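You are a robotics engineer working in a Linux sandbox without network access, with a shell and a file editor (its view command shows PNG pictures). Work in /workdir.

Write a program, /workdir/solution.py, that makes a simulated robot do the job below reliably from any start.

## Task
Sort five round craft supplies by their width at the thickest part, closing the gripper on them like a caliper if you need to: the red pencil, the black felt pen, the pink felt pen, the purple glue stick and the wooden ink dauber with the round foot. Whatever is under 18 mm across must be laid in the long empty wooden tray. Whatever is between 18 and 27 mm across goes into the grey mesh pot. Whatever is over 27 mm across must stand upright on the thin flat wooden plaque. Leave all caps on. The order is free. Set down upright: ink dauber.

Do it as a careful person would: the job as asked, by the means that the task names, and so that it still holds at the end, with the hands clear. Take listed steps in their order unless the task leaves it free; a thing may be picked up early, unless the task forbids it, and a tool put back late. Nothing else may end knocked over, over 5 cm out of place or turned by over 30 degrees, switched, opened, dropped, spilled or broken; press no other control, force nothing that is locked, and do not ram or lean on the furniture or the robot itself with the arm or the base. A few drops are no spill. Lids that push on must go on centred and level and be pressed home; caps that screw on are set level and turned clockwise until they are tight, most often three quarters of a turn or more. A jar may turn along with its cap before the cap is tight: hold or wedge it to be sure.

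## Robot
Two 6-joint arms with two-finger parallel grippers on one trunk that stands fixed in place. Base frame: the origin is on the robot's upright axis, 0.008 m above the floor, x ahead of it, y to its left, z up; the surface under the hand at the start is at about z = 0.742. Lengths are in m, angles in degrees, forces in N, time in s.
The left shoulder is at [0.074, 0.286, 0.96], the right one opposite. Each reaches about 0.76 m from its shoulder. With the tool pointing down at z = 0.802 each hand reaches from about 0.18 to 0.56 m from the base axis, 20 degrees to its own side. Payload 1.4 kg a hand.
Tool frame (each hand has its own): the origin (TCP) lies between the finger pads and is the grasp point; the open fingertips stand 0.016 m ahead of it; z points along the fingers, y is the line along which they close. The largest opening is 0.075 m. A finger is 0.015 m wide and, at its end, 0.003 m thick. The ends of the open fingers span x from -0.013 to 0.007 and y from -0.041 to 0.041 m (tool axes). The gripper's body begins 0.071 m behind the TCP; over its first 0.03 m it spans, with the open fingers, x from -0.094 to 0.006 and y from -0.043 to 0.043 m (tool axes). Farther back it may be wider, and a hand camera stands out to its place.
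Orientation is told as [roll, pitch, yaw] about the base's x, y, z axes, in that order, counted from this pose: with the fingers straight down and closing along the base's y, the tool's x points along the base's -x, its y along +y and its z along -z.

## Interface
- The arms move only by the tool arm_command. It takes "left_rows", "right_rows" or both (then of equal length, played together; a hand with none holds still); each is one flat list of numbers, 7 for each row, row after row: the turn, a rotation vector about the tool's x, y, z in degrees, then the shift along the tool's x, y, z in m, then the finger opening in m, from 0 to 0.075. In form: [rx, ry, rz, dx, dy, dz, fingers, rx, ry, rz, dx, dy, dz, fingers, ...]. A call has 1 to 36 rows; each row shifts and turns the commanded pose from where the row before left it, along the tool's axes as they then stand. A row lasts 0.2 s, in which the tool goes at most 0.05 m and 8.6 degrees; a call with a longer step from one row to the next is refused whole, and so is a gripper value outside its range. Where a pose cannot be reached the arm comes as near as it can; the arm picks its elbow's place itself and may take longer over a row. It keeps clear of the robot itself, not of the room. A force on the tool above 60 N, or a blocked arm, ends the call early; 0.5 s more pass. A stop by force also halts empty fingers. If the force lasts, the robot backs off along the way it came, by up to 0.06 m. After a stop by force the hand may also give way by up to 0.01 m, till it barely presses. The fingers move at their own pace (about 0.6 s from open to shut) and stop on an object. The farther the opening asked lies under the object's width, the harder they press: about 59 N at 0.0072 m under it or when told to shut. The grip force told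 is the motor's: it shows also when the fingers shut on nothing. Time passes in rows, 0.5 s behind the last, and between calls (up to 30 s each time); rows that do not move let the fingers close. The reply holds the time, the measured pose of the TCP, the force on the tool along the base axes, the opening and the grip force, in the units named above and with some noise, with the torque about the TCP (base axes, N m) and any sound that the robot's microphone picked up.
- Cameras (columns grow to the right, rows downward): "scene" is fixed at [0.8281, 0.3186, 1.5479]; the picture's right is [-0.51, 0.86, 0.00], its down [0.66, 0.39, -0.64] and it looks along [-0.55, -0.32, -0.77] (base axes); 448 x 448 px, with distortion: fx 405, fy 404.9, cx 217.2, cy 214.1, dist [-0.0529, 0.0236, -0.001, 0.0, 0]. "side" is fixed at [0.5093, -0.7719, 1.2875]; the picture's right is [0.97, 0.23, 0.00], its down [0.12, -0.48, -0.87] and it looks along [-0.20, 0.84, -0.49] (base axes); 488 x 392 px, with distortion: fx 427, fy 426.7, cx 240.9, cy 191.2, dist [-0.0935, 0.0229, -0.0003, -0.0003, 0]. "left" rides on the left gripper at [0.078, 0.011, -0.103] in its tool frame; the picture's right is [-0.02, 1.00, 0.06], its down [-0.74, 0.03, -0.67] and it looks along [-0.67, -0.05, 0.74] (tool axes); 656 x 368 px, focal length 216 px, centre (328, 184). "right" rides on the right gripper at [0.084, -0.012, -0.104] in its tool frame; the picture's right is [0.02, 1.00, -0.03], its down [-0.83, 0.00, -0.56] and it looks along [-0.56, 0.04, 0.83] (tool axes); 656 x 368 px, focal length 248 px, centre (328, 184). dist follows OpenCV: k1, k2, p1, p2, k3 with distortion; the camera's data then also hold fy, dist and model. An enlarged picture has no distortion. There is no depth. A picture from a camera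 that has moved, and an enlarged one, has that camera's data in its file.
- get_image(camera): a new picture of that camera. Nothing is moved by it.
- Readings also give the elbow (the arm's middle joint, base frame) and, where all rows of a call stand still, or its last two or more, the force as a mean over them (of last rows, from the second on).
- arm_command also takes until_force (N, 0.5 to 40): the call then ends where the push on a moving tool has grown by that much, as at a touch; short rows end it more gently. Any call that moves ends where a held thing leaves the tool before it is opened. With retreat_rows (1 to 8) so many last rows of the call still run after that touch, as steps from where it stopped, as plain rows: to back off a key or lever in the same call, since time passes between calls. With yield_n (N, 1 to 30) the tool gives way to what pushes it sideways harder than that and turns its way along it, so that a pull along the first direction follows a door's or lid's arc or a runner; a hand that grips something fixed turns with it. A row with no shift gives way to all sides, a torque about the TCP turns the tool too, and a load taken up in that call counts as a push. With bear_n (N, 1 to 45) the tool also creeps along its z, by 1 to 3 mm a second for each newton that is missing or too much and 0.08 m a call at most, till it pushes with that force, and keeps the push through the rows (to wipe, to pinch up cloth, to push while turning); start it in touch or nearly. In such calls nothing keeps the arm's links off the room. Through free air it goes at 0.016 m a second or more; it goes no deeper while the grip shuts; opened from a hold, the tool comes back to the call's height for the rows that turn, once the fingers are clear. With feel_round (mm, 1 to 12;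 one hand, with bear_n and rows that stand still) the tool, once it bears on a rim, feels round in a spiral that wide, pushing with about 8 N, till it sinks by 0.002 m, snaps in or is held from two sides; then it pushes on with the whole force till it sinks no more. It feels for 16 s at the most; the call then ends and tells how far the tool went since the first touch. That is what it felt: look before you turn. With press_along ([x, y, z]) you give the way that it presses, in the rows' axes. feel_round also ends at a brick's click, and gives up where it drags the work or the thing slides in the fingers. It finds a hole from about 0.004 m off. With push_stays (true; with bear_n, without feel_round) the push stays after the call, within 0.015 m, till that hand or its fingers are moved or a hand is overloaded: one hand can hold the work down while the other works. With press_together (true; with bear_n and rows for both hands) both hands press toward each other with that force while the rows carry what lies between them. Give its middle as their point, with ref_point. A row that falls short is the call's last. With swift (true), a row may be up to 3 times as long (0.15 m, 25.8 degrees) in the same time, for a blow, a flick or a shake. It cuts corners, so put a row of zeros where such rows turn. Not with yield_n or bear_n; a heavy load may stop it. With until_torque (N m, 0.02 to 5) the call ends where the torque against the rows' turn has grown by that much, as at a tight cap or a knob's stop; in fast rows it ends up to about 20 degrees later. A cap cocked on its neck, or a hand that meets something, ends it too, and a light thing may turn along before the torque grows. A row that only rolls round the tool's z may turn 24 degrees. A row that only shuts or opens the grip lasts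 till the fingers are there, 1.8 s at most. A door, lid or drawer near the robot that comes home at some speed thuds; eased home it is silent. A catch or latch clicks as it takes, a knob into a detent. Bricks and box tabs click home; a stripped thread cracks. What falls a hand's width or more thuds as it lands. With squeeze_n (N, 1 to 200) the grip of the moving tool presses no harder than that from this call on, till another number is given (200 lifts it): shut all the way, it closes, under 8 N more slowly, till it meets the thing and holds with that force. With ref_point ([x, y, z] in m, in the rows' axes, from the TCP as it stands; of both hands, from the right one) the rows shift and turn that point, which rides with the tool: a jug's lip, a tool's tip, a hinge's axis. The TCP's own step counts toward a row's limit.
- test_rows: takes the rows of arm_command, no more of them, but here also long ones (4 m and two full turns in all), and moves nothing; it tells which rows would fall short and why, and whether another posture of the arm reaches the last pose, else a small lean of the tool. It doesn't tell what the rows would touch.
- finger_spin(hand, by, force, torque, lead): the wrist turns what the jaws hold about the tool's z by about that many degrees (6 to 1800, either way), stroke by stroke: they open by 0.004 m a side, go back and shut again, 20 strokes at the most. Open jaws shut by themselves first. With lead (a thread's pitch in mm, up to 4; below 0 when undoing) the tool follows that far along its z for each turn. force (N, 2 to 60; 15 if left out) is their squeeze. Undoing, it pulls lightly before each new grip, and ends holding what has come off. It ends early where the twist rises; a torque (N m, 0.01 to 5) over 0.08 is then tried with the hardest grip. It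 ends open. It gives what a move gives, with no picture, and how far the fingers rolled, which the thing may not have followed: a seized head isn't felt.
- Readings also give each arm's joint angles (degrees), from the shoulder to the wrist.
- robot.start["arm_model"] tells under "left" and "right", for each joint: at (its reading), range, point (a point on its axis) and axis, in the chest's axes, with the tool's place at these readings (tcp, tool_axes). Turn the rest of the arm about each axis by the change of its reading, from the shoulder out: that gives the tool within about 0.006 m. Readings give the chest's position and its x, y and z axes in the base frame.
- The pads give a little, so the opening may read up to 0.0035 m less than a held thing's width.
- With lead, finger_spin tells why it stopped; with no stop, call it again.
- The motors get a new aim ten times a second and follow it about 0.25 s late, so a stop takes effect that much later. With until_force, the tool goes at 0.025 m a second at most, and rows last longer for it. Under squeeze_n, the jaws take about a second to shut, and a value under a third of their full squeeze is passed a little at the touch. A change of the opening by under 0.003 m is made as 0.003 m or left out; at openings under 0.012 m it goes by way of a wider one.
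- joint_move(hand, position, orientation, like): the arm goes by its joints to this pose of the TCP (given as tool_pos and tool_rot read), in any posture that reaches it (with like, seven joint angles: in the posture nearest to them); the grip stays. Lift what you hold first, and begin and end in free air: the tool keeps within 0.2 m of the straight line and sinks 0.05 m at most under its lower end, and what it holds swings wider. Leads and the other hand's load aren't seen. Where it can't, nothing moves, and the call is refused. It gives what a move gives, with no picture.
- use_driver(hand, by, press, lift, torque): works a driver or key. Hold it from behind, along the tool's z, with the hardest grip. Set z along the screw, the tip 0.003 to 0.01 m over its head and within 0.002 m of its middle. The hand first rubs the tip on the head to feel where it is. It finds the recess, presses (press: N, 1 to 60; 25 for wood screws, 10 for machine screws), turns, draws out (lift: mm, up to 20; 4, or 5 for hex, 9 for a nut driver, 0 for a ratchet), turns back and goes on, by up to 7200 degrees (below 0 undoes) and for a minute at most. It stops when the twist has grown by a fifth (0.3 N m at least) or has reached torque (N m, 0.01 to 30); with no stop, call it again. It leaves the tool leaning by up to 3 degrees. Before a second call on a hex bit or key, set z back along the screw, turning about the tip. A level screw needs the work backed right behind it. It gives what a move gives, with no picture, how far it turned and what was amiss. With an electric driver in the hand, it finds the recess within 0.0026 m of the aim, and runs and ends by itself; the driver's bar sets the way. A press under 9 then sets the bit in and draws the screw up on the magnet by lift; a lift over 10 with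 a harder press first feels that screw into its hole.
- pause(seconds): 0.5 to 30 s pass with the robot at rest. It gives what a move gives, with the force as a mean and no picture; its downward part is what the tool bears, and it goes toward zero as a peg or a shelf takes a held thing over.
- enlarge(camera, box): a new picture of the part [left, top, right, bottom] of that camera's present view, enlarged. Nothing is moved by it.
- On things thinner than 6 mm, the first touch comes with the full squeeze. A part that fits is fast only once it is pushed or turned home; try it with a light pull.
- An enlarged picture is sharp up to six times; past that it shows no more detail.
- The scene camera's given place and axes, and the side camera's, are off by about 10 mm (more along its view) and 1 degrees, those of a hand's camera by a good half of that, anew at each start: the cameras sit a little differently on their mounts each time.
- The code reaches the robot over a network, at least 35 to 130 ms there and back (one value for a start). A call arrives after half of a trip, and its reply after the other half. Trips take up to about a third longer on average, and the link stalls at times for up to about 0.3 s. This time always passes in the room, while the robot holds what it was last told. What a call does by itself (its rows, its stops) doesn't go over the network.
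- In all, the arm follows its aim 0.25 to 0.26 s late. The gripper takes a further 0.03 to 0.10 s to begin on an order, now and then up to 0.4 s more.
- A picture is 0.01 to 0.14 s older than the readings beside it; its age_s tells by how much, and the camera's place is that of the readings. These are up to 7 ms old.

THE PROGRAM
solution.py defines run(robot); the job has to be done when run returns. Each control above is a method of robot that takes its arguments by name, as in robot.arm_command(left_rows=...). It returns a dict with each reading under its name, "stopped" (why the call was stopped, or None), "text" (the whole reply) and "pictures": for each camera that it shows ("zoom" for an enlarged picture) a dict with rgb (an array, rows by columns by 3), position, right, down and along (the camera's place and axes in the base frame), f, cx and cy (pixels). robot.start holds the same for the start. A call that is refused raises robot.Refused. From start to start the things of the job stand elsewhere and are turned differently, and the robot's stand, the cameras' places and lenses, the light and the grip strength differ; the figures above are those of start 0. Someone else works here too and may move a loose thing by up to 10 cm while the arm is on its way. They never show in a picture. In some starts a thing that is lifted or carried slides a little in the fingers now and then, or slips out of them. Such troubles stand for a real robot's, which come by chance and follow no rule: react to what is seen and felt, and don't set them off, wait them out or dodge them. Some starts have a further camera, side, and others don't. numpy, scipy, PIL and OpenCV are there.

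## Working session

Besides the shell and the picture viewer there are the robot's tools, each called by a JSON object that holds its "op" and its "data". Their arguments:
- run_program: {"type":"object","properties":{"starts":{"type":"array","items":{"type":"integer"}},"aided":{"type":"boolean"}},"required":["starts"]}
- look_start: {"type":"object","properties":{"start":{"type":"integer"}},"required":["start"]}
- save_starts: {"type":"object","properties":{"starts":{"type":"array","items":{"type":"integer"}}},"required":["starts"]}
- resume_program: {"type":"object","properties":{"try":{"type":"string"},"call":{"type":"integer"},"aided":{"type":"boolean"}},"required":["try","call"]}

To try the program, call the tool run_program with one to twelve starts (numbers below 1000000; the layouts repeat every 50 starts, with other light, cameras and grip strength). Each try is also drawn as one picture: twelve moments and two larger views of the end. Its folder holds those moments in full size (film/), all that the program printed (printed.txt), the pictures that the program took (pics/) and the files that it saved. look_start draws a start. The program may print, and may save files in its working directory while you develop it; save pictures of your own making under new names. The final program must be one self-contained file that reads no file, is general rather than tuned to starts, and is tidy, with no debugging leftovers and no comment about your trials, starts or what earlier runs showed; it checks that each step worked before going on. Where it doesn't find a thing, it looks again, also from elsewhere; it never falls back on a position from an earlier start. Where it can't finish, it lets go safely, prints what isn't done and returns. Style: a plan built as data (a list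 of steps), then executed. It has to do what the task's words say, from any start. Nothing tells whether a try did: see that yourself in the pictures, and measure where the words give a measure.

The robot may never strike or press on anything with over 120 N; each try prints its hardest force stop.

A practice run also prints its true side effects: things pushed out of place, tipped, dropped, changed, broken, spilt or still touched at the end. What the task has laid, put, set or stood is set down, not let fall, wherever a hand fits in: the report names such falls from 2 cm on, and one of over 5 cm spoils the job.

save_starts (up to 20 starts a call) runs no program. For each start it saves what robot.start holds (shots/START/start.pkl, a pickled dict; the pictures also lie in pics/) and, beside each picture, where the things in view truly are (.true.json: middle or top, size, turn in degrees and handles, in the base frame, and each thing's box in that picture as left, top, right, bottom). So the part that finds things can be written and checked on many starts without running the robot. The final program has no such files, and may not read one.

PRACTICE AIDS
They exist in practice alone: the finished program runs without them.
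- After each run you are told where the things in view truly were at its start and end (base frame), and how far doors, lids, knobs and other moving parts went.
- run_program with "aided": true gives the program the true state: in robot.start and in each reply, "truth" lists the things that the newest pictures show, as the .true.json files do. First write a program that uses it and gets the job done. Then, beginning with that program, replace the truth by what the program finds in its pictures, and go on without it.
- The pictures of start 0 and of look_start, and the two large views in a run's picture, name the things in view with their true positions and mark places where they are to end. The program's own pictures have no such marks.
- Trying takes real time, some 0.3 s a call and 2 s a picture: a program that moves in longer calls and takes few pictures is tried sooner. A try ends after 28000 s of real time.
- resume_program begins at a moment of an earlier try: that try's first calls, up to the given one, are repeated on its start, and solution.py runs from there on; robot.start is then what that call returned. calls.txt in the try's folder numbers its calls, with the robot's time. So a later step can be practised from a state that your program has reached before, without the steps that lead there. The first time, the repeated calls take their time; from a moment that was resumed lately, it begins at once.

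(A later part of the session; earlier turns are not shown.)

View /workdir/dev/a.png

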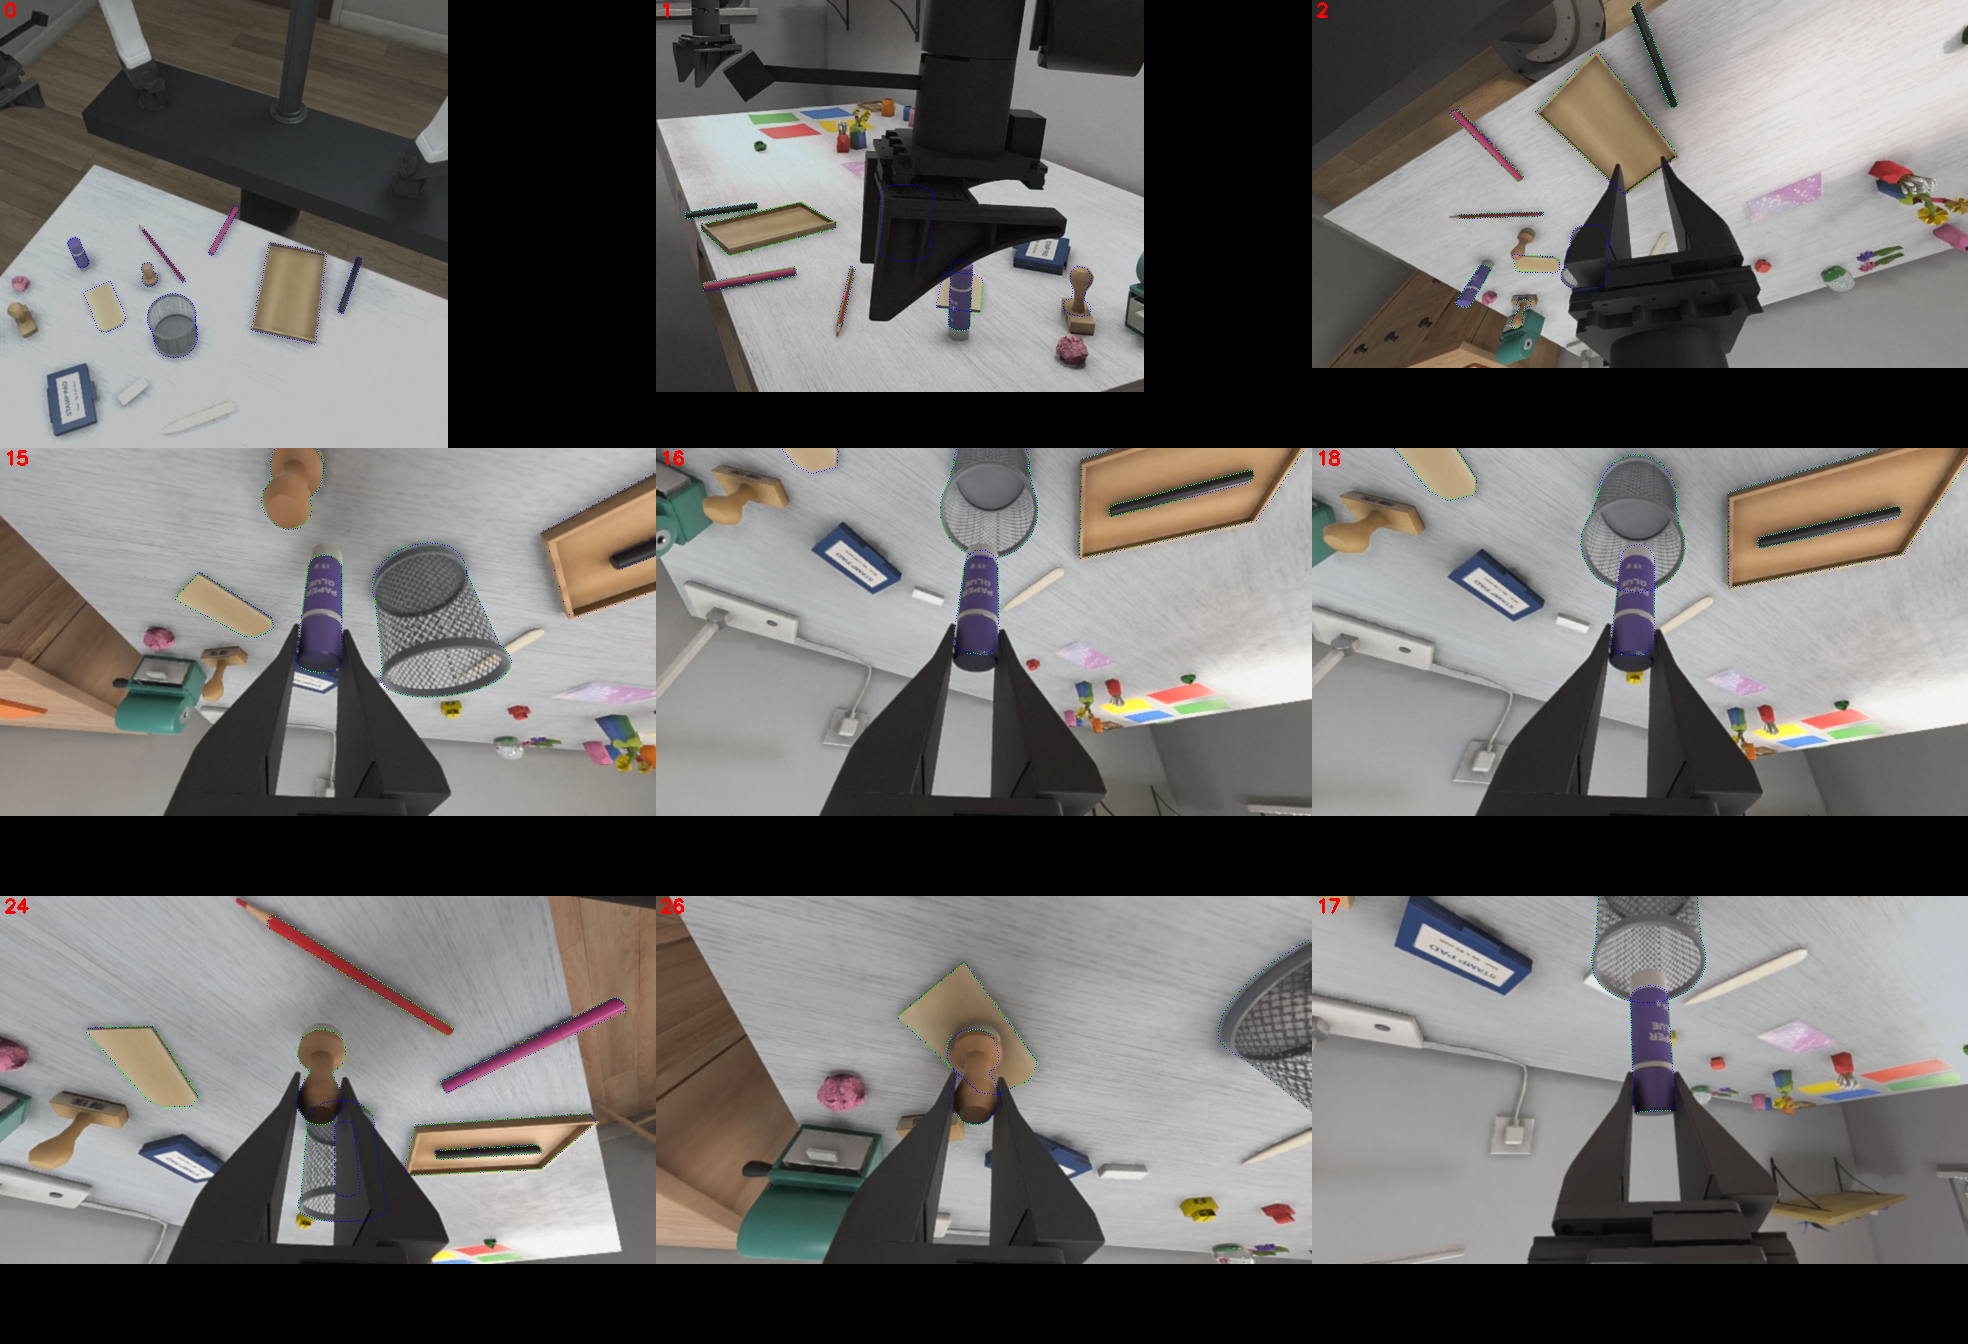

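```bash
cd /workdir && cat mk.sh && wc -l src/*.py dev/*.py && cat src/a_head.py src/b_robot.py src/c_things.py
```

```text
cd /workdir; if [ "$1" = final ]; then cat src/*.py > solution.py; else cat src/*.py dev/harness.py $@ > solution.py; fi; python -m py_compile solution.py && wc -l solution.py
   86 src/a_head.py
  106 src/b_robot.py
   93 src/c_things.py
  231 src/d_vision.py
  163 src/e_arm.py
  238 src/f_world.py
  143 src/g_plan.py
  135 src/h_job.py
   22 dev/bar.py
   26 dev/base0.py
   30 dev/colstat.py
    7 dev/ed.py
   31 dev/err.py
   10 dev/err2.py
   28 dev/err3.py
   31 dev/err4.py
   18 dev/err5.py
   50 dev/explore2.py
   21 dev/explore3.py
   37 dev/fingers.py
   79 dev/harness.py
   32 dev/lib.py
   16 dev/ls.py
   10 dev/mont.py
   36 dev/off1.py
   13 dev/off2.py
   44 dev/pnp0.py
   10 dev/pnp1.py
    8 dev/t1.py
    9 dev/t2.py
   20 dev/t3.py
   27 dev/t4.py
   11 dev/t5.py
   11 dev/v.py
 1832 total
"""Sort five round craft supplies by their width into a tray, a pot or onto a plaque.

The places of the things and the errors of the arms and cameras are kept in one
Kalman filter, which is fed with the outlines found in each picture.  The job is
a list of steps; each step looks, acts and checks what came of it.
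"""
from dataclasses import dataclass, field
from functools import partial
from itertools import product

import cv2
import numpy as np
from scipy.spatial import ConvexHull
from scipy.spatial.transform import Rotation

HANDS = ("left", "right")
UP = np.array([0.0, 0.0, 1.0])
FINGERS_DOWN = np.diag([-1.0, 1.0, -1.0])
DEG = np.pi / 180


class Trouble(Exception):
    """A step did not work out."""


# --------------------------------------------------------------------------- geometry

@dataclass
class Pose:
    p: np.ndarray
    R: np.ndarray

    def __matmul__(self, other):
        return Pose(self.p + self.R @ other.p, self.R @ other.R)

    def inverse(self):
        return Pose(-self.R.T @ self.p, self.R.T)

    def apply(self, points):
        return points @ self.R.T + self.p

    def shifted(self, by):
        return Pose(self.p + by, self.R)

    def nudged(self, twist):
        """Shifted by twist[:3] and turned about its own origin by twist[3:]."""
        return Pose(self.p + twist[:3], turn(twist[3:]) @ self.R)

    def twist_to(self, other):
        return np.r_[other.p - self.p, rotvec(other.R @ self.R.T)]


def turn(vector):
    return cv2.Rodrigues(np.array(vector, float))[0]


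def rotvec(matrix):
    return cv2.Rodrigues(np.ascontiguousarray(matrix))[0].ravel()


def unit(vectors):
    return vectors / (np.linalg.norm(vectors, axis=-1, keepdims=True) + 1e-12)


def wrapped(angle):
    return (angle + np.pi) % (2 * np.pi) - np.pi


def yaw_of(way):
    return np.arctan2(way[1], way[0])


def ramp(value, zero, one):
    return np.clip((value - zero) / (one - zero), 0, 1)


def lathe(*profile, sides=24):
    """Points of a round body about z, from pairs of radius and height in mm."""
    angles = np.linspace(0, 2 * np.pi, sides, endpoint=False)
    return np.array([(r * np.cos(a), r * np.sin(a), z) for r, z in profile for a in angles]) / 1000


def block(xs, ys, zs):
    """The points of a box at these places along its axes, given in mm."""
    return np.array(list(product(xs, ys, zs)), float) / 1000


# --------------------------------------------------------------------------- the robot's build

TIP = 0.016
WIDE_OPEN = 0.075
SHOULDER_BAR = block((-110, 145), (-455, 455), (765, 835))
HAND_BODY = block((-94, 6), (-48, 48), (-101, -62))
WRIST = block((-84, -4), (-40, 40), (-215, -101))
BALL = unit(np.array([way for way in product((-1.0, 0.0, 1.0), repeat=3) if any(way)]))
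# Cuts through a finger from its tip up, in mm: place along z, back edge along x, thickness.
FINGER_BOUNDS = ((16, -6.4, 2.5), (-9, -31, 7), (-26, -52, 13), (-40, -95, 18), (-62, -95, 26))
FINGER_OUTLINE = ((15.7, -6.4, 2.4), (-11, -26.3, 7.2), (-25.4, -34.8, 13))


def finger_parts(opening, cuts=FINGER_BOUNDS):
    """Convex pieces of both fingers in the tool frame."""
    inner, parts = opening * 500 + 0.4, []
    for side in (-1, 1):
        corners = [block((back, 6.4), (side * inner, side * (inner + thick)), (z,)) for z, back, thick in cuts]
        parts += [np.vstack(pair) for pair in zip(corners, corners[1:])]
    return parts


def capsule(start, end, radius):
    return np.vstack([centre + radius * BALL for centre in np.linspace(start, end, 4)])


def tool_axes(yaw, tilt=0.0):
    """Tool pointing down, camera behind it as seen along yaw, fingertips swung ahead by tilt."""
    return turn(UP * yaw) @ turn([0, -tilt, 0]) @ FINGERS_DOWN


class Linkage:
    """Closed-form inverse kinematics of one arm, built from its description."""

    def __init__(self, model, chest):
        used = [i for i, axis in enumerate(model["axis"]) if np.any(axis)]
        points = np.array(model["point"])[used] + chest
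        axes = np.array(model["axis"])[used]
        tool = Pose(np.array(model["tcp"]) + chest, np.array(model["tool_axes"]).T)
        knuckle = points[5] + axes[5] * ((points[4] - points[5]) @ axes[5])
        self.knuckle = tool.inverse().apply(knuckle)
        self.foot = np.r_[points[0, :2], points[1, 2]]
        chain = np.array([self.foot, *points[1:4], knuckle])
        self.lengths = np.linalg.norm(np.diff(chain, axis=0), axis=1)
        self.limits = np.radians(model["range"])[used]
        angles, _, own_axes = self.solve(tool)
        self.signs = np.sign(np.sum(axes * own_axes, axis=1))
        self.zero = np.radians(model["at"])[used] - self.signs * angles

    def solve(self, tool):
        """The six joints' angles, places and axes for a tool pose."""
        offset, upper, fore, wrist_link = self.lengths
        knuckle = tool.apply(self.knuckle)
        heading = self.heading(knuckle)
        out = np.array([np.cos(heading), np.sin(heading), 0])
        across = np.array([-out[1], out[0], 0])
        x, y, z = tool.R.T
        pitch = np.arctan2(z @ out, -z[2])
        hinge = np.cos(pitch) * out + np.sin(pitch) * UP
        shoulder = self.foot + offset * out
        wrist = knuckle - wrist_link * (np.sin(pitch) * out - np.cos(pitch) * UP)
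        reach, rise = (wrist - shoulder) @ out, wrist[2] - shoulder[2]
        bend = np.arccos(min(1, max(-1, (reach**2 + rise**2 - upper**2 - fore**2) / (2 * upper * fore))))
        lift = np.arctan2(rise, reach) + np.arctan2(fore * np.sin(bend), upper + fore * np.cos(bend))
        elbow = shoulder + upper * (np.cos(lift) * out + np.sin(lift) * UP)
        angles = [heading, -lift, bend, lift - bend - pitch,
                  np.arcsin(min(1, max(-1, z @ across))), np.arctan2(hinge @ y, -hinge @ x)]
        return (np.array(angles), np.array([self.foot, shoulder, elbow, wrist, knuckle, knuckle]),
                np.array([UP, across, across, across, hinge, z]))

    def slack(self, tool):
        """How far the joint nearest to its end, or the elbow from straight, may still turn."""
        angles = self.solve(tool)[0]
        readings = self.zero + self.signs * angles
        return min(*(readings - self.limits[:, 0]), *(self.limits[:, 1] - readings), angles[2] - 20 * DEG)

    def heading(self, point):
        return yaw_of(point - self.foot)

    def jacobian(self, tool):
        _, points, axes = self.solve(tool)
        return np.hstack([np.cross(axes, tool.p - points), axes]).T

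    def links(self, tool):
        """Convex pieces that enclose the arm."""
        _, (_, shoulder, elbow, wrist, knuckle, _), axes = self.solve(tool)
        return [capsule(shoulder - 0.12 * UP, shoulder, 0.045), capsule(shoulder, elbow, 0.045),
                capsule(elbow + 0.04 * UP, wrist, 0.055), capsule(wrist, knuckle + 0.07 * axes[5], 0.038),
                capsule(knuckle, knuckle + 0.06 * axes[4], 0.04)]

    def between(self, start, end, step, turn_step=7 * DEG):
        """Poses on a way to end that bends round the arm's foot; the wrist rolls round its open side."""
        ends = []
        for pose in (start, end):
            z = pose.R[:, 2]
            swing = unit(np.cross(-UP, z)) * np.arccos(np.clip(-z[2], -1, 1))
            heading = self.heading(pose.p)
            yaw = wrapped(yaw_of(-turn(-swing) @ pose.R[:, 0]) - heading) + heading
            radius = np.linalg.norm((pose.p - self.foot)[:2])
            ends.append(np.r_[radius, 0, pose.p[2] - self.foot[2], heading, yaw, turn(-UP * yaw) @ swing])
        change = ends[1] - ends[0]
        length = np.linalg.norm(change[:4] * [1, 1, 1, max(ends[0][0], ends[1][0])])
        count = int(np.ceil(max(length / step, np.linalg.norm(change[4:]) / turn_step, 1)))
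        return [Pose(self.foot + turn(UP * at[3]) @ at[:3], turn(UP * at[4]) @ turn(at[5:]) @ FINGERS_DOWN)
                for at in np.linspace(ends[0], ends[1], count + 1)[1:]]

# --------------------------------------------------------------------------- the things

@dataclass(frozen=True)
class Kind:
    """What a thing looks like.  Its own z runs from its foot along its axis."""
    colour: str
    parts: list             # convex pieces that show the colour
    width: float
    length: float
    spread: tuple           # by what share width and length may differ from these
    postures: tuple         # the usual one first
    turns: float = np.pi    # the turn after which its outline is the same again
    mark: tuple = None      # colour and place along z of what tells its ends apart, if the outline does not


def tag_outline():
    corners = [(-50, 28), (38, 28), (50, 16)]
    return np.vstack([block((x,), (-y, y), (0, 4)) for x, y in corners])


PENCIL, BLACK_PEN, PINK_PEN = "red pencil", "black felt pen", "pink felt pen"
GLUE, DAUBER = "glue stick", "ink dauber"
TRAY, POT, PLAQUE = "tray", "pot", "plaque"
STANDING, LYING = "standing", "lying"
FELT_PEN = [lathe((6.2, 0), (6.2, 132.5), sides=16)]
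KINDS = {
    TRAY: Kind("wood", [block((-99, 99), (-61.5, 61.5), (0, 12))], 0.123, 0.012, (0.005, 0.01), (STANDING,)),
    PINK_PEN: Kind("pink", FELT_PEN, 0.0124, 0.133, (0.03, 0.005), (LYING,)),
    PENCIL: Kind("red", [lathe((3.9, 0), (3.9, 155), sides=12)], 0.0075, 0.175, (0.03, 0.01), (LYING,),
                 mark=("wood", 0.161)),
    BLACK_PEN: Kind("black", FELT_PEN, 0.0124, 0.133, (0.03, 0.005), (LYING,)),
    GLUE: Kind("purple", [lathe((12, 13.5), (12, 86.5), (11, 87.5))], 0.024, 0.0875,
               (0.05, 0.05), (STANDING, LYING), mark=("pale", 0.0625)),
    PLAQUE: Kind("wood", [tag_outline()], 0.056, 0.004, (0.007, 0.01), (STANDING,), 2 * np.pi),
    DAUBER: Kind("dark wood", [lathe((15.6, 10), (15.6, 16), (7.5, 22)), lathe((7.5, 22), (7.2, 36)),
                               lathe((7.2, 36), (11, 48), (12, 57.5), (8, 64.2))], 0.0312, 0.0645,
                 (0.05, 0.02), (STANDING, LYING), 2 * np.pi),
    POT: Kind("grey", [lathe((41, 0), (41, 7)), lathe((39.5, 7), (39.5, 94)), lathe((41.5, 94), (41.5, 98))],
              0.083, 0.099, (0.05, 0.05), (STANDING,)),
}
SUPPLIES = (PENCIL, BLACK_PEN, PINK_PEN, GLUE, DAUBER)
FLAT = (TRAY, PLAQUE)
FLOOR_HEIGHT = {TRAY: 0.003, POT: 0.004, PLAQUE: 0.004}


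def destination(width):
    return TRAY if width < 0.018 else POT if width <= 0.027 else PLAQUE


def skin(name):
    """Points a few mm apart on the parts of a thing that a hand could meet."""
    kind = KINDS[name]
    if name in FLAT:
        x, y, z = kind.parts[0].max(axis=0) * 1000 - [1.5, 1.5, 0]
        return np.vstack([block(np.linspace(-x, x, 50), (-y, y), (z,)), block((-x, x), np.linspace(-y, y, 30), (z,))])
    heights = np.linspace(0, kind.length * 1000, int(kind.length / 0.005))
    return lathe(*[(kind.width * 500, z) for z in heights], sides=4 * int(kind.width / 0.005))


@dataclass
class Shape:
    """Convex pieces, stretched and put in a place."""
    parts: list
    pose: Pose
    stretch: np.ndarray = field(default_factory=lambda: np.ones(3))

    def place(self, points):
        return self.pose.apply(points * self.stretch)

    def varied(self, change, about):
        """Moved by the twist change[:6] round the point about, stretched by change[6:]."""
        R = turn(change[3:6])
        pose = Pose(about + change[:3] + R @ (self.pose.p - about), R @ self.pose.R)
        return Shape(self.parts, pose, self.stretch * np.exp(change[[6, 6, 7]]))

    @property
    def middle(self):
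        points = np.vstack(self.parts)
        return self.place((points.min(axis=0) + points.max(axis=0)) / 2)


def resting_pose(kind, posture, spot, yaw, stretch):
    """The pose of a thing whose middle is over the spot that it rests on."""
    if posture == STANDING:
        return Pose(spot, turn(UP * yaw))
    R = turn(UP * yaw) @ turn([0, np.pi / 2, 0])
    return Pose(spot + UP * kind.width * stretch[0] / 2 - R[:, 2] * kind.length * stretch[2] / 2, R)



def posture_of(pose):
    return STANDING if abs(pose.R[2, 2]) > 0.7 else LYING
```

```bash
cd /workdir && cat src/d_vision.py src/e_arm.py
```

```text
# --------------------------------------------------------------------------- pictures

# Hue limits in degrees and least chroma, in the plane of log(R/G) and log(B/G) against the table's grey.
HUES = {"red": (-22, 21, 0.28), "pink": (15, 46, 0.36), "purple": (52, 92, 0.2), "wood": (-88, -28, 0.14)}
EDGE_NOISE = 0.7


def sample(image, pixels):
    """Values of an image at a two-dimensional array of pixel places."""
    return cv2.remap(image, pixels.astype(np.float32), None, cv2.INTER_LINEAR, borderMode=cv2.BORDER_REPLICATE)


def camera_pose(picture):
    axes = np.array([picture["right"], picture["down"], picture["along"]]).T
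    return Pose(np.array(picture["position"], float), Rotation.from_matrix(axes).as_matrix())


@dataclass
class Edges:
    """Points of a shape, and where the picture shows its outline to pass them."""
    points: np.ndarray
    pixels: np.ndarray
    normals: np.ndarray

    def __getitem__(self, which):
        return Edges(self.points[which], self.pixels[which], self.normals[which])

    def __len__(self):
        return len(self.points)


@dataclass
class Match:
    shape: Shape
    edges: Edges
    quality: float          # how well the visible outline and the colour agree, 0 to 1
    shown: float            # the share of the outline that is in view


class View:
    """A picture without distortion, its colour masks and its camera."""

    def __init__(self, picture, table):
        self.f = picture["f"]
        self.centre = np.array([picture["cx"], picture["cy"]]) - 0.5
        rgb = np.ascontiguousarray(picture["rgb"])
        if "dist" in picture:
            def lens(fy):
                return np.array([[self.f, 0, self.centre[0]], [0, fy, self.centre[1]], [0, 0, 1]])
            rgb = cv2.undistort(rgb, lens(picture["fy"]), np.array(picture["dist"], float), None, lens(self.f))
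        self.pose = self.told = camera_pose(picture)
        self.size = np.array(rgb.shape[1::-1])
        self.noise = EDGE_NOISE
        self.rgb = cv2.GaussianBlur(rgb.astype(np.float32), (0, 0), 0.6) + 8
        self.rgb /= self.table_colour(table)
        self.masks = self.colour_masks()

    def project(self, points, pose=None):
        pose = pose or self.pose
        local = (points - pose.p) @ pose.R
        depth = local[..., 2]
        return local[..., :2] / np.maximum(depth, 1e-3)[..., None] * self.f + self.centre, depth

    def inside(self, pixels, margin=0):
        return np.all((pixels >= margin) & (pixels <= self.size - 1 - margin), axis=-1)

    def table_colour(self, table):
        spots = np.mgrid[0.24:0.7:0.005, -0.34:0.45:0.005, 0:1].reshape(3, -1).T + UP * table
        pixels = self.project(spots)[0]
        pixels = pixels[self.inside(pixels)].astype(int)
        colours = self.rgb[pixels[:, 1], pixels[:, 0]] if len(pixels) > 100 else self.rgb.reshape(-1, 3)
        palest = colours.min(axis=1)
        low, high = np.percentile(palest, [60, 95])
        return np.median(colours[(palest >= low) & (palest <= high)], axis=0)

    def colour_masks(self):
        logs = np.log(self.rgb)
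        red, blue = logs[..., 0] - logs[..., 1], logs[..., 2] - logs[..., 1]
        hue, chroma, light = np.degrees(np.arctan2(blue, red)), np.hypot(red, blue), logs.mean(axis=2)
        masks = {name: ramp(hue, low - 5, low + 5) * ramp(hue, high + 5, high - 5)
                 * ramp(chroma, 0.7 * least, 1.3 * least) for name, (low, high, least) in HUES.items()}
        masks["dark wood"] = masks["wood"] * ramp(chroma - 0.4 * light, 0.2, 0.65)
        masks["black"] = ramp(light, -0.6, -0.95) * ramp(chroma, 0.26, 0.14)
        masks["grey"] = ramp(light, -0.1, -0.6) * ramp(chroma, 0.2, 0.12)
        masks["pale"] = ramp(light, -0.8, 0) * ramp(chroma, 0.6, 0.1)
        return {name: mask.astype(np.float32) for name, mask in masks.items()}

    def paint(self, image, shape, value, grow=0):
        for part in shape.parts:
            pixels, depth = self.project(shape.place(part))
            pixels = pixels[depth > 0.015]
            if len(pixels) > 2:
                hull = cv2.convexHull(np.round(pixels).astype(np.int32))
                cv2.fillConvexPoly(image, hull, value)
                if grow:
                    cv2.polylines(image, [hull], True, value, 2 * grow)

    def outline(self, shape, spacing=2.5):
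        """Evenly spread points on a shape's silhouette, with their outward normals."""
        hulls, found = [], []
        for part in shape.parts:
            pixels, depth = self.project(shape.place(part))
            if depth.min() < 0.015:
                continue
            ring = cv2.convexHull(pixels.astype(np.float32), returnPoints=False)[:, 0]
            after = np.roll(ring, -1)
            sides = pixels[after] - pixels[ring]
            normals = unit(np.c_[sides[:, 1], -sides[:, 0]])
            way = np.r_[0, np.cumsum(np.linalg.norm(sides, axis=1))]
            count = int(np.clip(way[-1] / spacing, 12, 400 / spacing))
            at = np.interp((np.arange(count) + 0.5) * way[-1] / count, way, np.arange(len(way)))
            side, share = at.astype(int), (at % 1)[:, None]
            hulls.append((normals, np.sum(normals * pixels[ring], axis=1)))
            found.append((part[ring[side]] * (1 - share) + part[after[side]] * share, normals[side]))
        if not found:
            return Edges(np.zeros((0, 3)), np.zeros((0, 2)), np.zeros((0, 2)))
        points, normals = (np.vstack(column) for column in zip(*found))
        edges = Edges(points, self.project(shape.place(points))[0], normals)
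        for normals, reach in hulls if len(hulls) > 1 else []:
            edges = edges[np.any((edges.pixels + 1.5 * edges.normals) @ normals.T > reach + 0.5, axis=1)]
        return edges

    def lookup(self, image, pixels, beyond):
        columns, rows = np.moveaxis(np.clip(np.round(pixels), 0, self.size - 1).astype(int), -1, 0)
        return np.where(self.inside(pixels), image[rows, columns], beyond)


class Finder:
    """Looks for shapes of one colour in a view, leaving out what is hidden."""

    def __init__(self, view, colour, hidden):
        self.view, self.mask, self.hidden = view, view.masks[colour], hidden

    def visible(self, edges):
        clear = [self.view.lookup(self.hidden, edges.pixels + step * edges.normals, 1) == 0 for step in (-2, 0, 3)]
        return edges[np.all(clear, axis=0)]

    def scores(self, shape, shifts, slop):
        """For each shift of the shape: how much of its colour lies inside it, and how little outside."""
        view = self.view
        edges = view.outline(shape, spacing=7)
        if not len(edges):
            return np.zeros(len(shifts))
        rim = shape.place(edges.points)
        outward = edges.normals @ view.pose.R[:, :2].T
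        pixel = view.project(rim)[1][:, None] / view.f
        thinnest = min(np.sort(np.ptp(part, axis=0))[1] for part in shape.parts)
        probes = np.array([rim - outward * min(slop + 0.002, 0.4 * thinnest), rim + outward * (slop + 2 * pixel)])
        pixels = view.project(probes + shifts[:, None, None])[0]
        values = view.lookup(self.mask, pixels, 0)
        seen = np.all(view.lookup(self.hidden, pixels, 1) == 0, axis=1)
        contrast = (values[:, 0] - values[:, 1]) * seen
        return contrast.sum(axis=1) / (0.75 * seen.sum(axis=1) + 0.25 * len(edges))

    def trace(self, edges, reach):
        """Moves outline points along their normals to where the colour ends."""
        steps = np.arange(-reach - 3, reach + 3.25, 0.5)
        pixels = edges.pixels[:, None] + steps[:, None] * edges.normals[:, None]
        mask, rgb = sample(self.mask, pixels), sample(self.view.rgb, pixels)
        drop = cv2.filter2D(mask, -1, np.array([[1, 1, 1, 0, 0, 0, -1, -1, -1]]) / 3)
        sharp = np.linalg.norm(np.gradient(rgb, axis=1), axis=2)
        merit = np.maximum(drop, 0) * np.sqrt(sharp) * (1 - 0.4 * np.abs(steps) / reach) * (np.abs(steps) <= reach)
        rows, rough = np.arange(len(edges)), merit.argmax(axis=1)
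        peak = np.clip((sharp * (np.abs(steps - steps[rough, None]) <= 1.5)).argmax(axis=1), 1, len(steps) - 2)
        before, top, after = (sharp[rows, peak + k] for k in (-1, 0, 1))
        fine = np.clip(0.25 * (after - before) / np.maximum(2 * top - before - after, 1e-6), -0.5, 0.5)
        moved = edges.pixels + (steps[peak] + fine)[:, None] * edges.normals
        return Edges(edges.points, moved, edges.normals)[(drop[rows, rough] > 0.15) & (top > 0.012)]

    def misses(self, shape, edges):
        return np.sum((self.view.project(shape.place(edges.points))[0] - edges.pixels) * edges.normals, axis=1)

    def fit(self, shape, freedom, reaches=(6, 4, 3, 2.5)):
        """Snaps a shape to the picture; freedom's columns are its likely changes."""
        start, about = shape, shape.middle
        amounts = np.zeros(freedom.shape[1])
        grain = max(1.0, 0.001 * self.view.f / np.linalg.norm(about - self.view.pose.p))
        for reach in reaches:
            outline = self.view.outline(shape)
            shown = self.visible(outline)
            edges = self.trace(shown, reach * grain) if len(shown) else shown
            if len(edges) < 8:
                return Match(shape, edges, 0.0, len(shown) / max(len(outline), 1))
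            misses = self.misses(shape, edges)
            slopes = np.array([self.misses(start.varied(freedom @ (amounts + 0.01 * way), about), edges) - misses
                               for way in np.eye(len(amounts))]).T / 0.01
            step = np.zeros_like(amounts)
            for scale in (reach / 2, reach / 4, reach / 4):
                weights = 1 / (1 + ((misses + slopes @ step) / (scale * grain))**2) * min(1, 30 / len(edges))
                weighted = slopes.T * weights / (0.5 * grain)**2
                step = -np.linalg.solve(weighted @ slopes + np.eye(len(step)), weighted @ misses + amounts)
            amounts += step
            shape = start.varied(freedom @ amounts, about)
        edges = edges[np.abs(self.misses(shape, edges)) < 1.3 * grain]
        return Match(shape, edges, len(edges) / len(shown) * min(1, self.fill(shape) / 0.6),
                     len(shown) / len(outline))

    def fill(self, shape):
        """The share of a shape's visible area that has its colour."""
        area = np.zeros_like(self.hidden)
        self.view.paint(area, shape, 1)
        values = self.mask[(area > 0) & (self.hidden == 0)]
        return values.mean() if len(values) else 0.0


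    def sweep(self, kind, posture, spots, stretch, count=4):
        """The shapes that score best among those resting on any of the spots, each in another place."""
        def resting(spot, yaw):
            return Shape(kind.parts, resting_pose(kind, posture, spot, yaw, stretch), stretch)

        pixels = self.view.project(spots + UP * resting(np.zeros(3), 0).middle[2])[0]
        spots = spots[self.view.lookup(cv2.dilate(self.mask, None) * (self.hidden == 0), pixels, 0) > 0.3]
        is_round = posture == STANDING and kind.length > kind.width
        yaws = [0] if is_round else np.arange(0, kind.turns, min(10 * DEG, 1.5 * kind.width / kind.length))
        tiles, found = np.floor(spots[:, :2] / 0.1) @ [100, 1], []
        for tile in np.unique(tiles):
            here = spots[tiles == tile]
            centre = here.mean(axis=0)
            scores = np.array([self.scores(resting(centre, yaw), here - centre, 0.003) for yaw in yaws])
            yaw, spot = np.unravel_index(scores.argmax(), scores.shape)
            found.append((scores.max(), resting(here[spot], yaws[yaw])))
        return [shape for score, shape in sorted(found, key=lambda entry: -entry[0])[:count] if score > 0.2]

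    def mark_shown(self, shape, colour, place):
        """By how much a mark shows better at its place than it would with the shape turned end for end."""
        heights = np.vstack(shape.parts)[:, 2]
        places = np.array([[place], [heights.min() + heights.max() - place]]) + np.linspace(-0.002, 0.002, 5)
        pixels = self.view.project(shape.place(places[..., None] * UP))[0]
        values = np.where(self.view.lookup(self.hidden, pixels, 1), 0.3, sample(self.view.masks[colour], pixels))
        return values[0].mean() - values[1].mean()


# --------------------------------------------------------------------------- estimation

def slack_of(shift, angle):
    """Sigmas of a twist, from one in mm and one in degrees (each may be three)."""
    return np.r_[np.ones(3) * shift / 1000, np.ones(3) * angle * DEG]


class Belief:
    """An iterated Kalman filter whose unknowns are addressed by arrays of indices."""

    def __init__(self):
        self.x, self.P = np.zeros(0), np.zeros((0, 0))

    def add(self, sigmas):
        group = np.arange(len(sigmas)) + len(self.x)
        self.x, self.P = np.pad(self.x, (0, len(group))), np.pad(self.P, (0, len(group)))
        self.loosen(group, sigmas)
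        return group

    def loosen(self, group, sigmas, keep=1.0):
        self.x[group] *= keep
        self.P[group] *= keep
        self.P[:, group] *= keep
        self.P[group, group] += np.square(sigmas)

    @staticmethod
    def linearise(function, x, group, step=1e-4):
        value = function(x)
        return value, np.array([function(x + step * way) - value for way in np.eye(len(x))[group]]).T / step

    def covariance(self, function, group):
        slopes = self.linearise(function, self.x, group)[1]
        return slopes @ self.P[np.ix_(group, group)] @ slopes.T

    def update(self, misses, group, gate=np.inf):
        """Brings misses, given in units of their noise, toward zero, unless they are too much of a surprise."""
        x = self.x
        for _ in range(3):
            value, slopes = self.linearise(misses, x, group)
            news = slopes @ (x - self.x)[group] - value
            shared = self.P[:, group] @ slopes.T
            weight = np.linalg.inv(slopes @ shared[group] + np.eye(len(value)))
            before, x = x, self.x + shared @ weight @ news
            if np.abs(x - before)[group].max() < 0.003:
                break
        if news @ weight @ news > gate:
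            return False
        shrunk = self.P - shared @ weight @ shared.T
        self.x, self.P = x, (shrunk + shrunk.T) / 2
        return True


# --------------------------------------------------------------------------- the arms

class Arm:
    """Moves one arm.  Poses are true ones, as far as they are known, unless they are called read."""
    PLAY = slack_of(1.6, 0.35)

    def __init__(self, robot, hand, belief):
        self.robot, self.hand, self.belief = robot, hand, belief
        self.side = 1 if hand == "left" else -1
        self.linkage = Linkage(robot.start["arm_model"][hand], np.array(robot.start["chest position"]))
        self.play = belief.add(self.PLAY)
        self.unknowns = np.r_[belief.add(np.radians([0.7, 0.8, 0.8, 4.5, 3, 3])),
                              belief.add(slack_of(6, 0.8)), self.play]
        self.wrist_shift = self.linkage.jacobian(Pose(np.array([0.4, 0.2 * self.side, 0.85]), FINGERS_DOWN))[:3, 3:]
        self.read = self.aim = self.read_pose(robot.start)
        self.note(self.read)
        self.gap = robot.start[f"{hand}_grip_width"]
        self.opening = WIDE_OPEN
        self.mount = self.read.inverse() @ camera_pose(robot.start["pictures"][hand])
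        self.mount_error = belief.add(slack_of(6, 0.7))
        self.camera_body = capsule(np.array([0, 0, -0.115]), self.mount.apply(-0.014 * UP), 0.026)

    def read_pose(self, reply):
        turned = Rotation.from_euler("xyz", reply[f"{self.hand}_tool_rot"], degrees=True)
        return Pose(np.array(reply[f"{self.hand}_tool_pos"], float), turned.as_matrix() @ FINGERS_DOWN)

    def error_slopes(self, read):
        """How the tool is displaced by offsets of the joints, of the arm's foot, and by play."""
        joints, foot = self.linkage.jacobian(read), np.eye(6)
        joints[:3, 3:] -= self.wrist_shift
        foot[:3, 3:] = np.cross(np.eye(3), read.p - self.linkage.foot).T
        return np.hstack([joints, foot, np.eye(6)])

    def note(self, read):
        way = np.linalg.norm(self.read.twist_to(read) / slack_of(250, 90))
        keep = np.exp(-way - min(0.15, 20 * way))
        self.belief.loosen(self.play, self.PLAY * np.sqrt(1 - keep**2), keep)
        self.read, self.slopes = read, self.error_slopes(read)

    def tool(self, x=None):
        return self.read.nudged(self.slopes @ (self.belief.x if x is None else x)[self.unknowns])

    def camera(self, x):
        return self.tool(x) @ self.mount.nudged(x[self.mount_error])

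    def reading_at(self, tool):
        read = tool
        for _ in range(2):
            read = tool.nudged(-self.error_slopes(read) @ self.belief.x[self.unknowns])
        return read

    def slack(self, tool):
        if self.linkage.slack(tool) < -19 * DEG:
            return -np.inf
        return self.linkage.slack(self.reading_at(tool))

    def within_reach(self, pose):
        """The pose, leant outward as little as is needed to reach it."""
        across = turn(UP * self.linkage.heading(pose.p))[:, 1]
        leant = (Pose(pose.p, turn(-across * lean * DEG) @ pose.R) for lean in range(0, 70, 3))
        return next((other for other in leant if self.slack(other) > 2 * DEG), pose)

    def path(self, start, end, step=0.03):
        return [self.within_reach(pose) for pose in self.linkage.between(start, end, step)]

    def aims_through(self, reads, step):
        aims = [self.aim]
        for read in reads:
            aims += self.linkage.between(aims[-1], read, step, 8 * DEG)
        return aims[1:] + 2 * aims[-1:]

    def rows(self, aims):
        steps = [before.inverse() @ after for before, after in zip([self.aim] + aims, aims)]
        return {f"{self.hand}_rows": [float(number) for step in steps
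                                      for number in (*np.degrees(rotvec(step.R)), *step.p, self.opening)]}

    def follow(self, aims, **options):
        for first in range(0, len(aims), 36):
            part = aims[first:first + 36]
            reply = self.robot.arm_command(**self.rows(part), **options)
            self.note(self.read_pose(reply))
            self.aim, self.gap = part[-1], reply[f"{self.hand}_grip_width"]
            if reply["stopped"] or "out of reach" in reply["text"]:
                self.aim = self.read
                raise Trouble(f"the {self.hand} arm stopped: {reply['stopped'] or 'out of reach'}")

    def move(self, *poses, step=0.03):
        way = []
        for start, end in zip((self.tool(), *poses), poses):
            way += way[-1:] * 2 + self.path(start, end, step)
        self.follow(self.aims_through(map(self.reading_at, way), 0.045))

    def ease_to(self, pose, tries=3, within=0.0008):
        """A short, slow move that makes up for how far the tool trails its aim."""
        goal = self.reading_at(pose)
        for _ in range(tries):
            rest = self.read.twist_to(goal)
            if np.linalg.norm(rest * [0.6, 0.6, 1, 0.05, 0.05, 0.05]) < within:
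                break
            trail = np.clip(self.read.twist_to(self.aim), -slack_of(15, 3), slack_of(15, 3))
            self.follow(self.aims_through([goal.nudged(trail)], 0.01))

    def set_fingers(self, opening, **options):
        self.opening = float(np.clip(opening, 0, WIDE_OPEN))
        self.follow([self.aim] * 3, **options)

    def station(self, x, y, z, yaw, tilt):
        """A pose given for the left arm, on this arm's side."""
        return Pose(np.array([x, y * self.side, z]), tool_axes(yaw * self.side * DEG, tilt * DEG))
```

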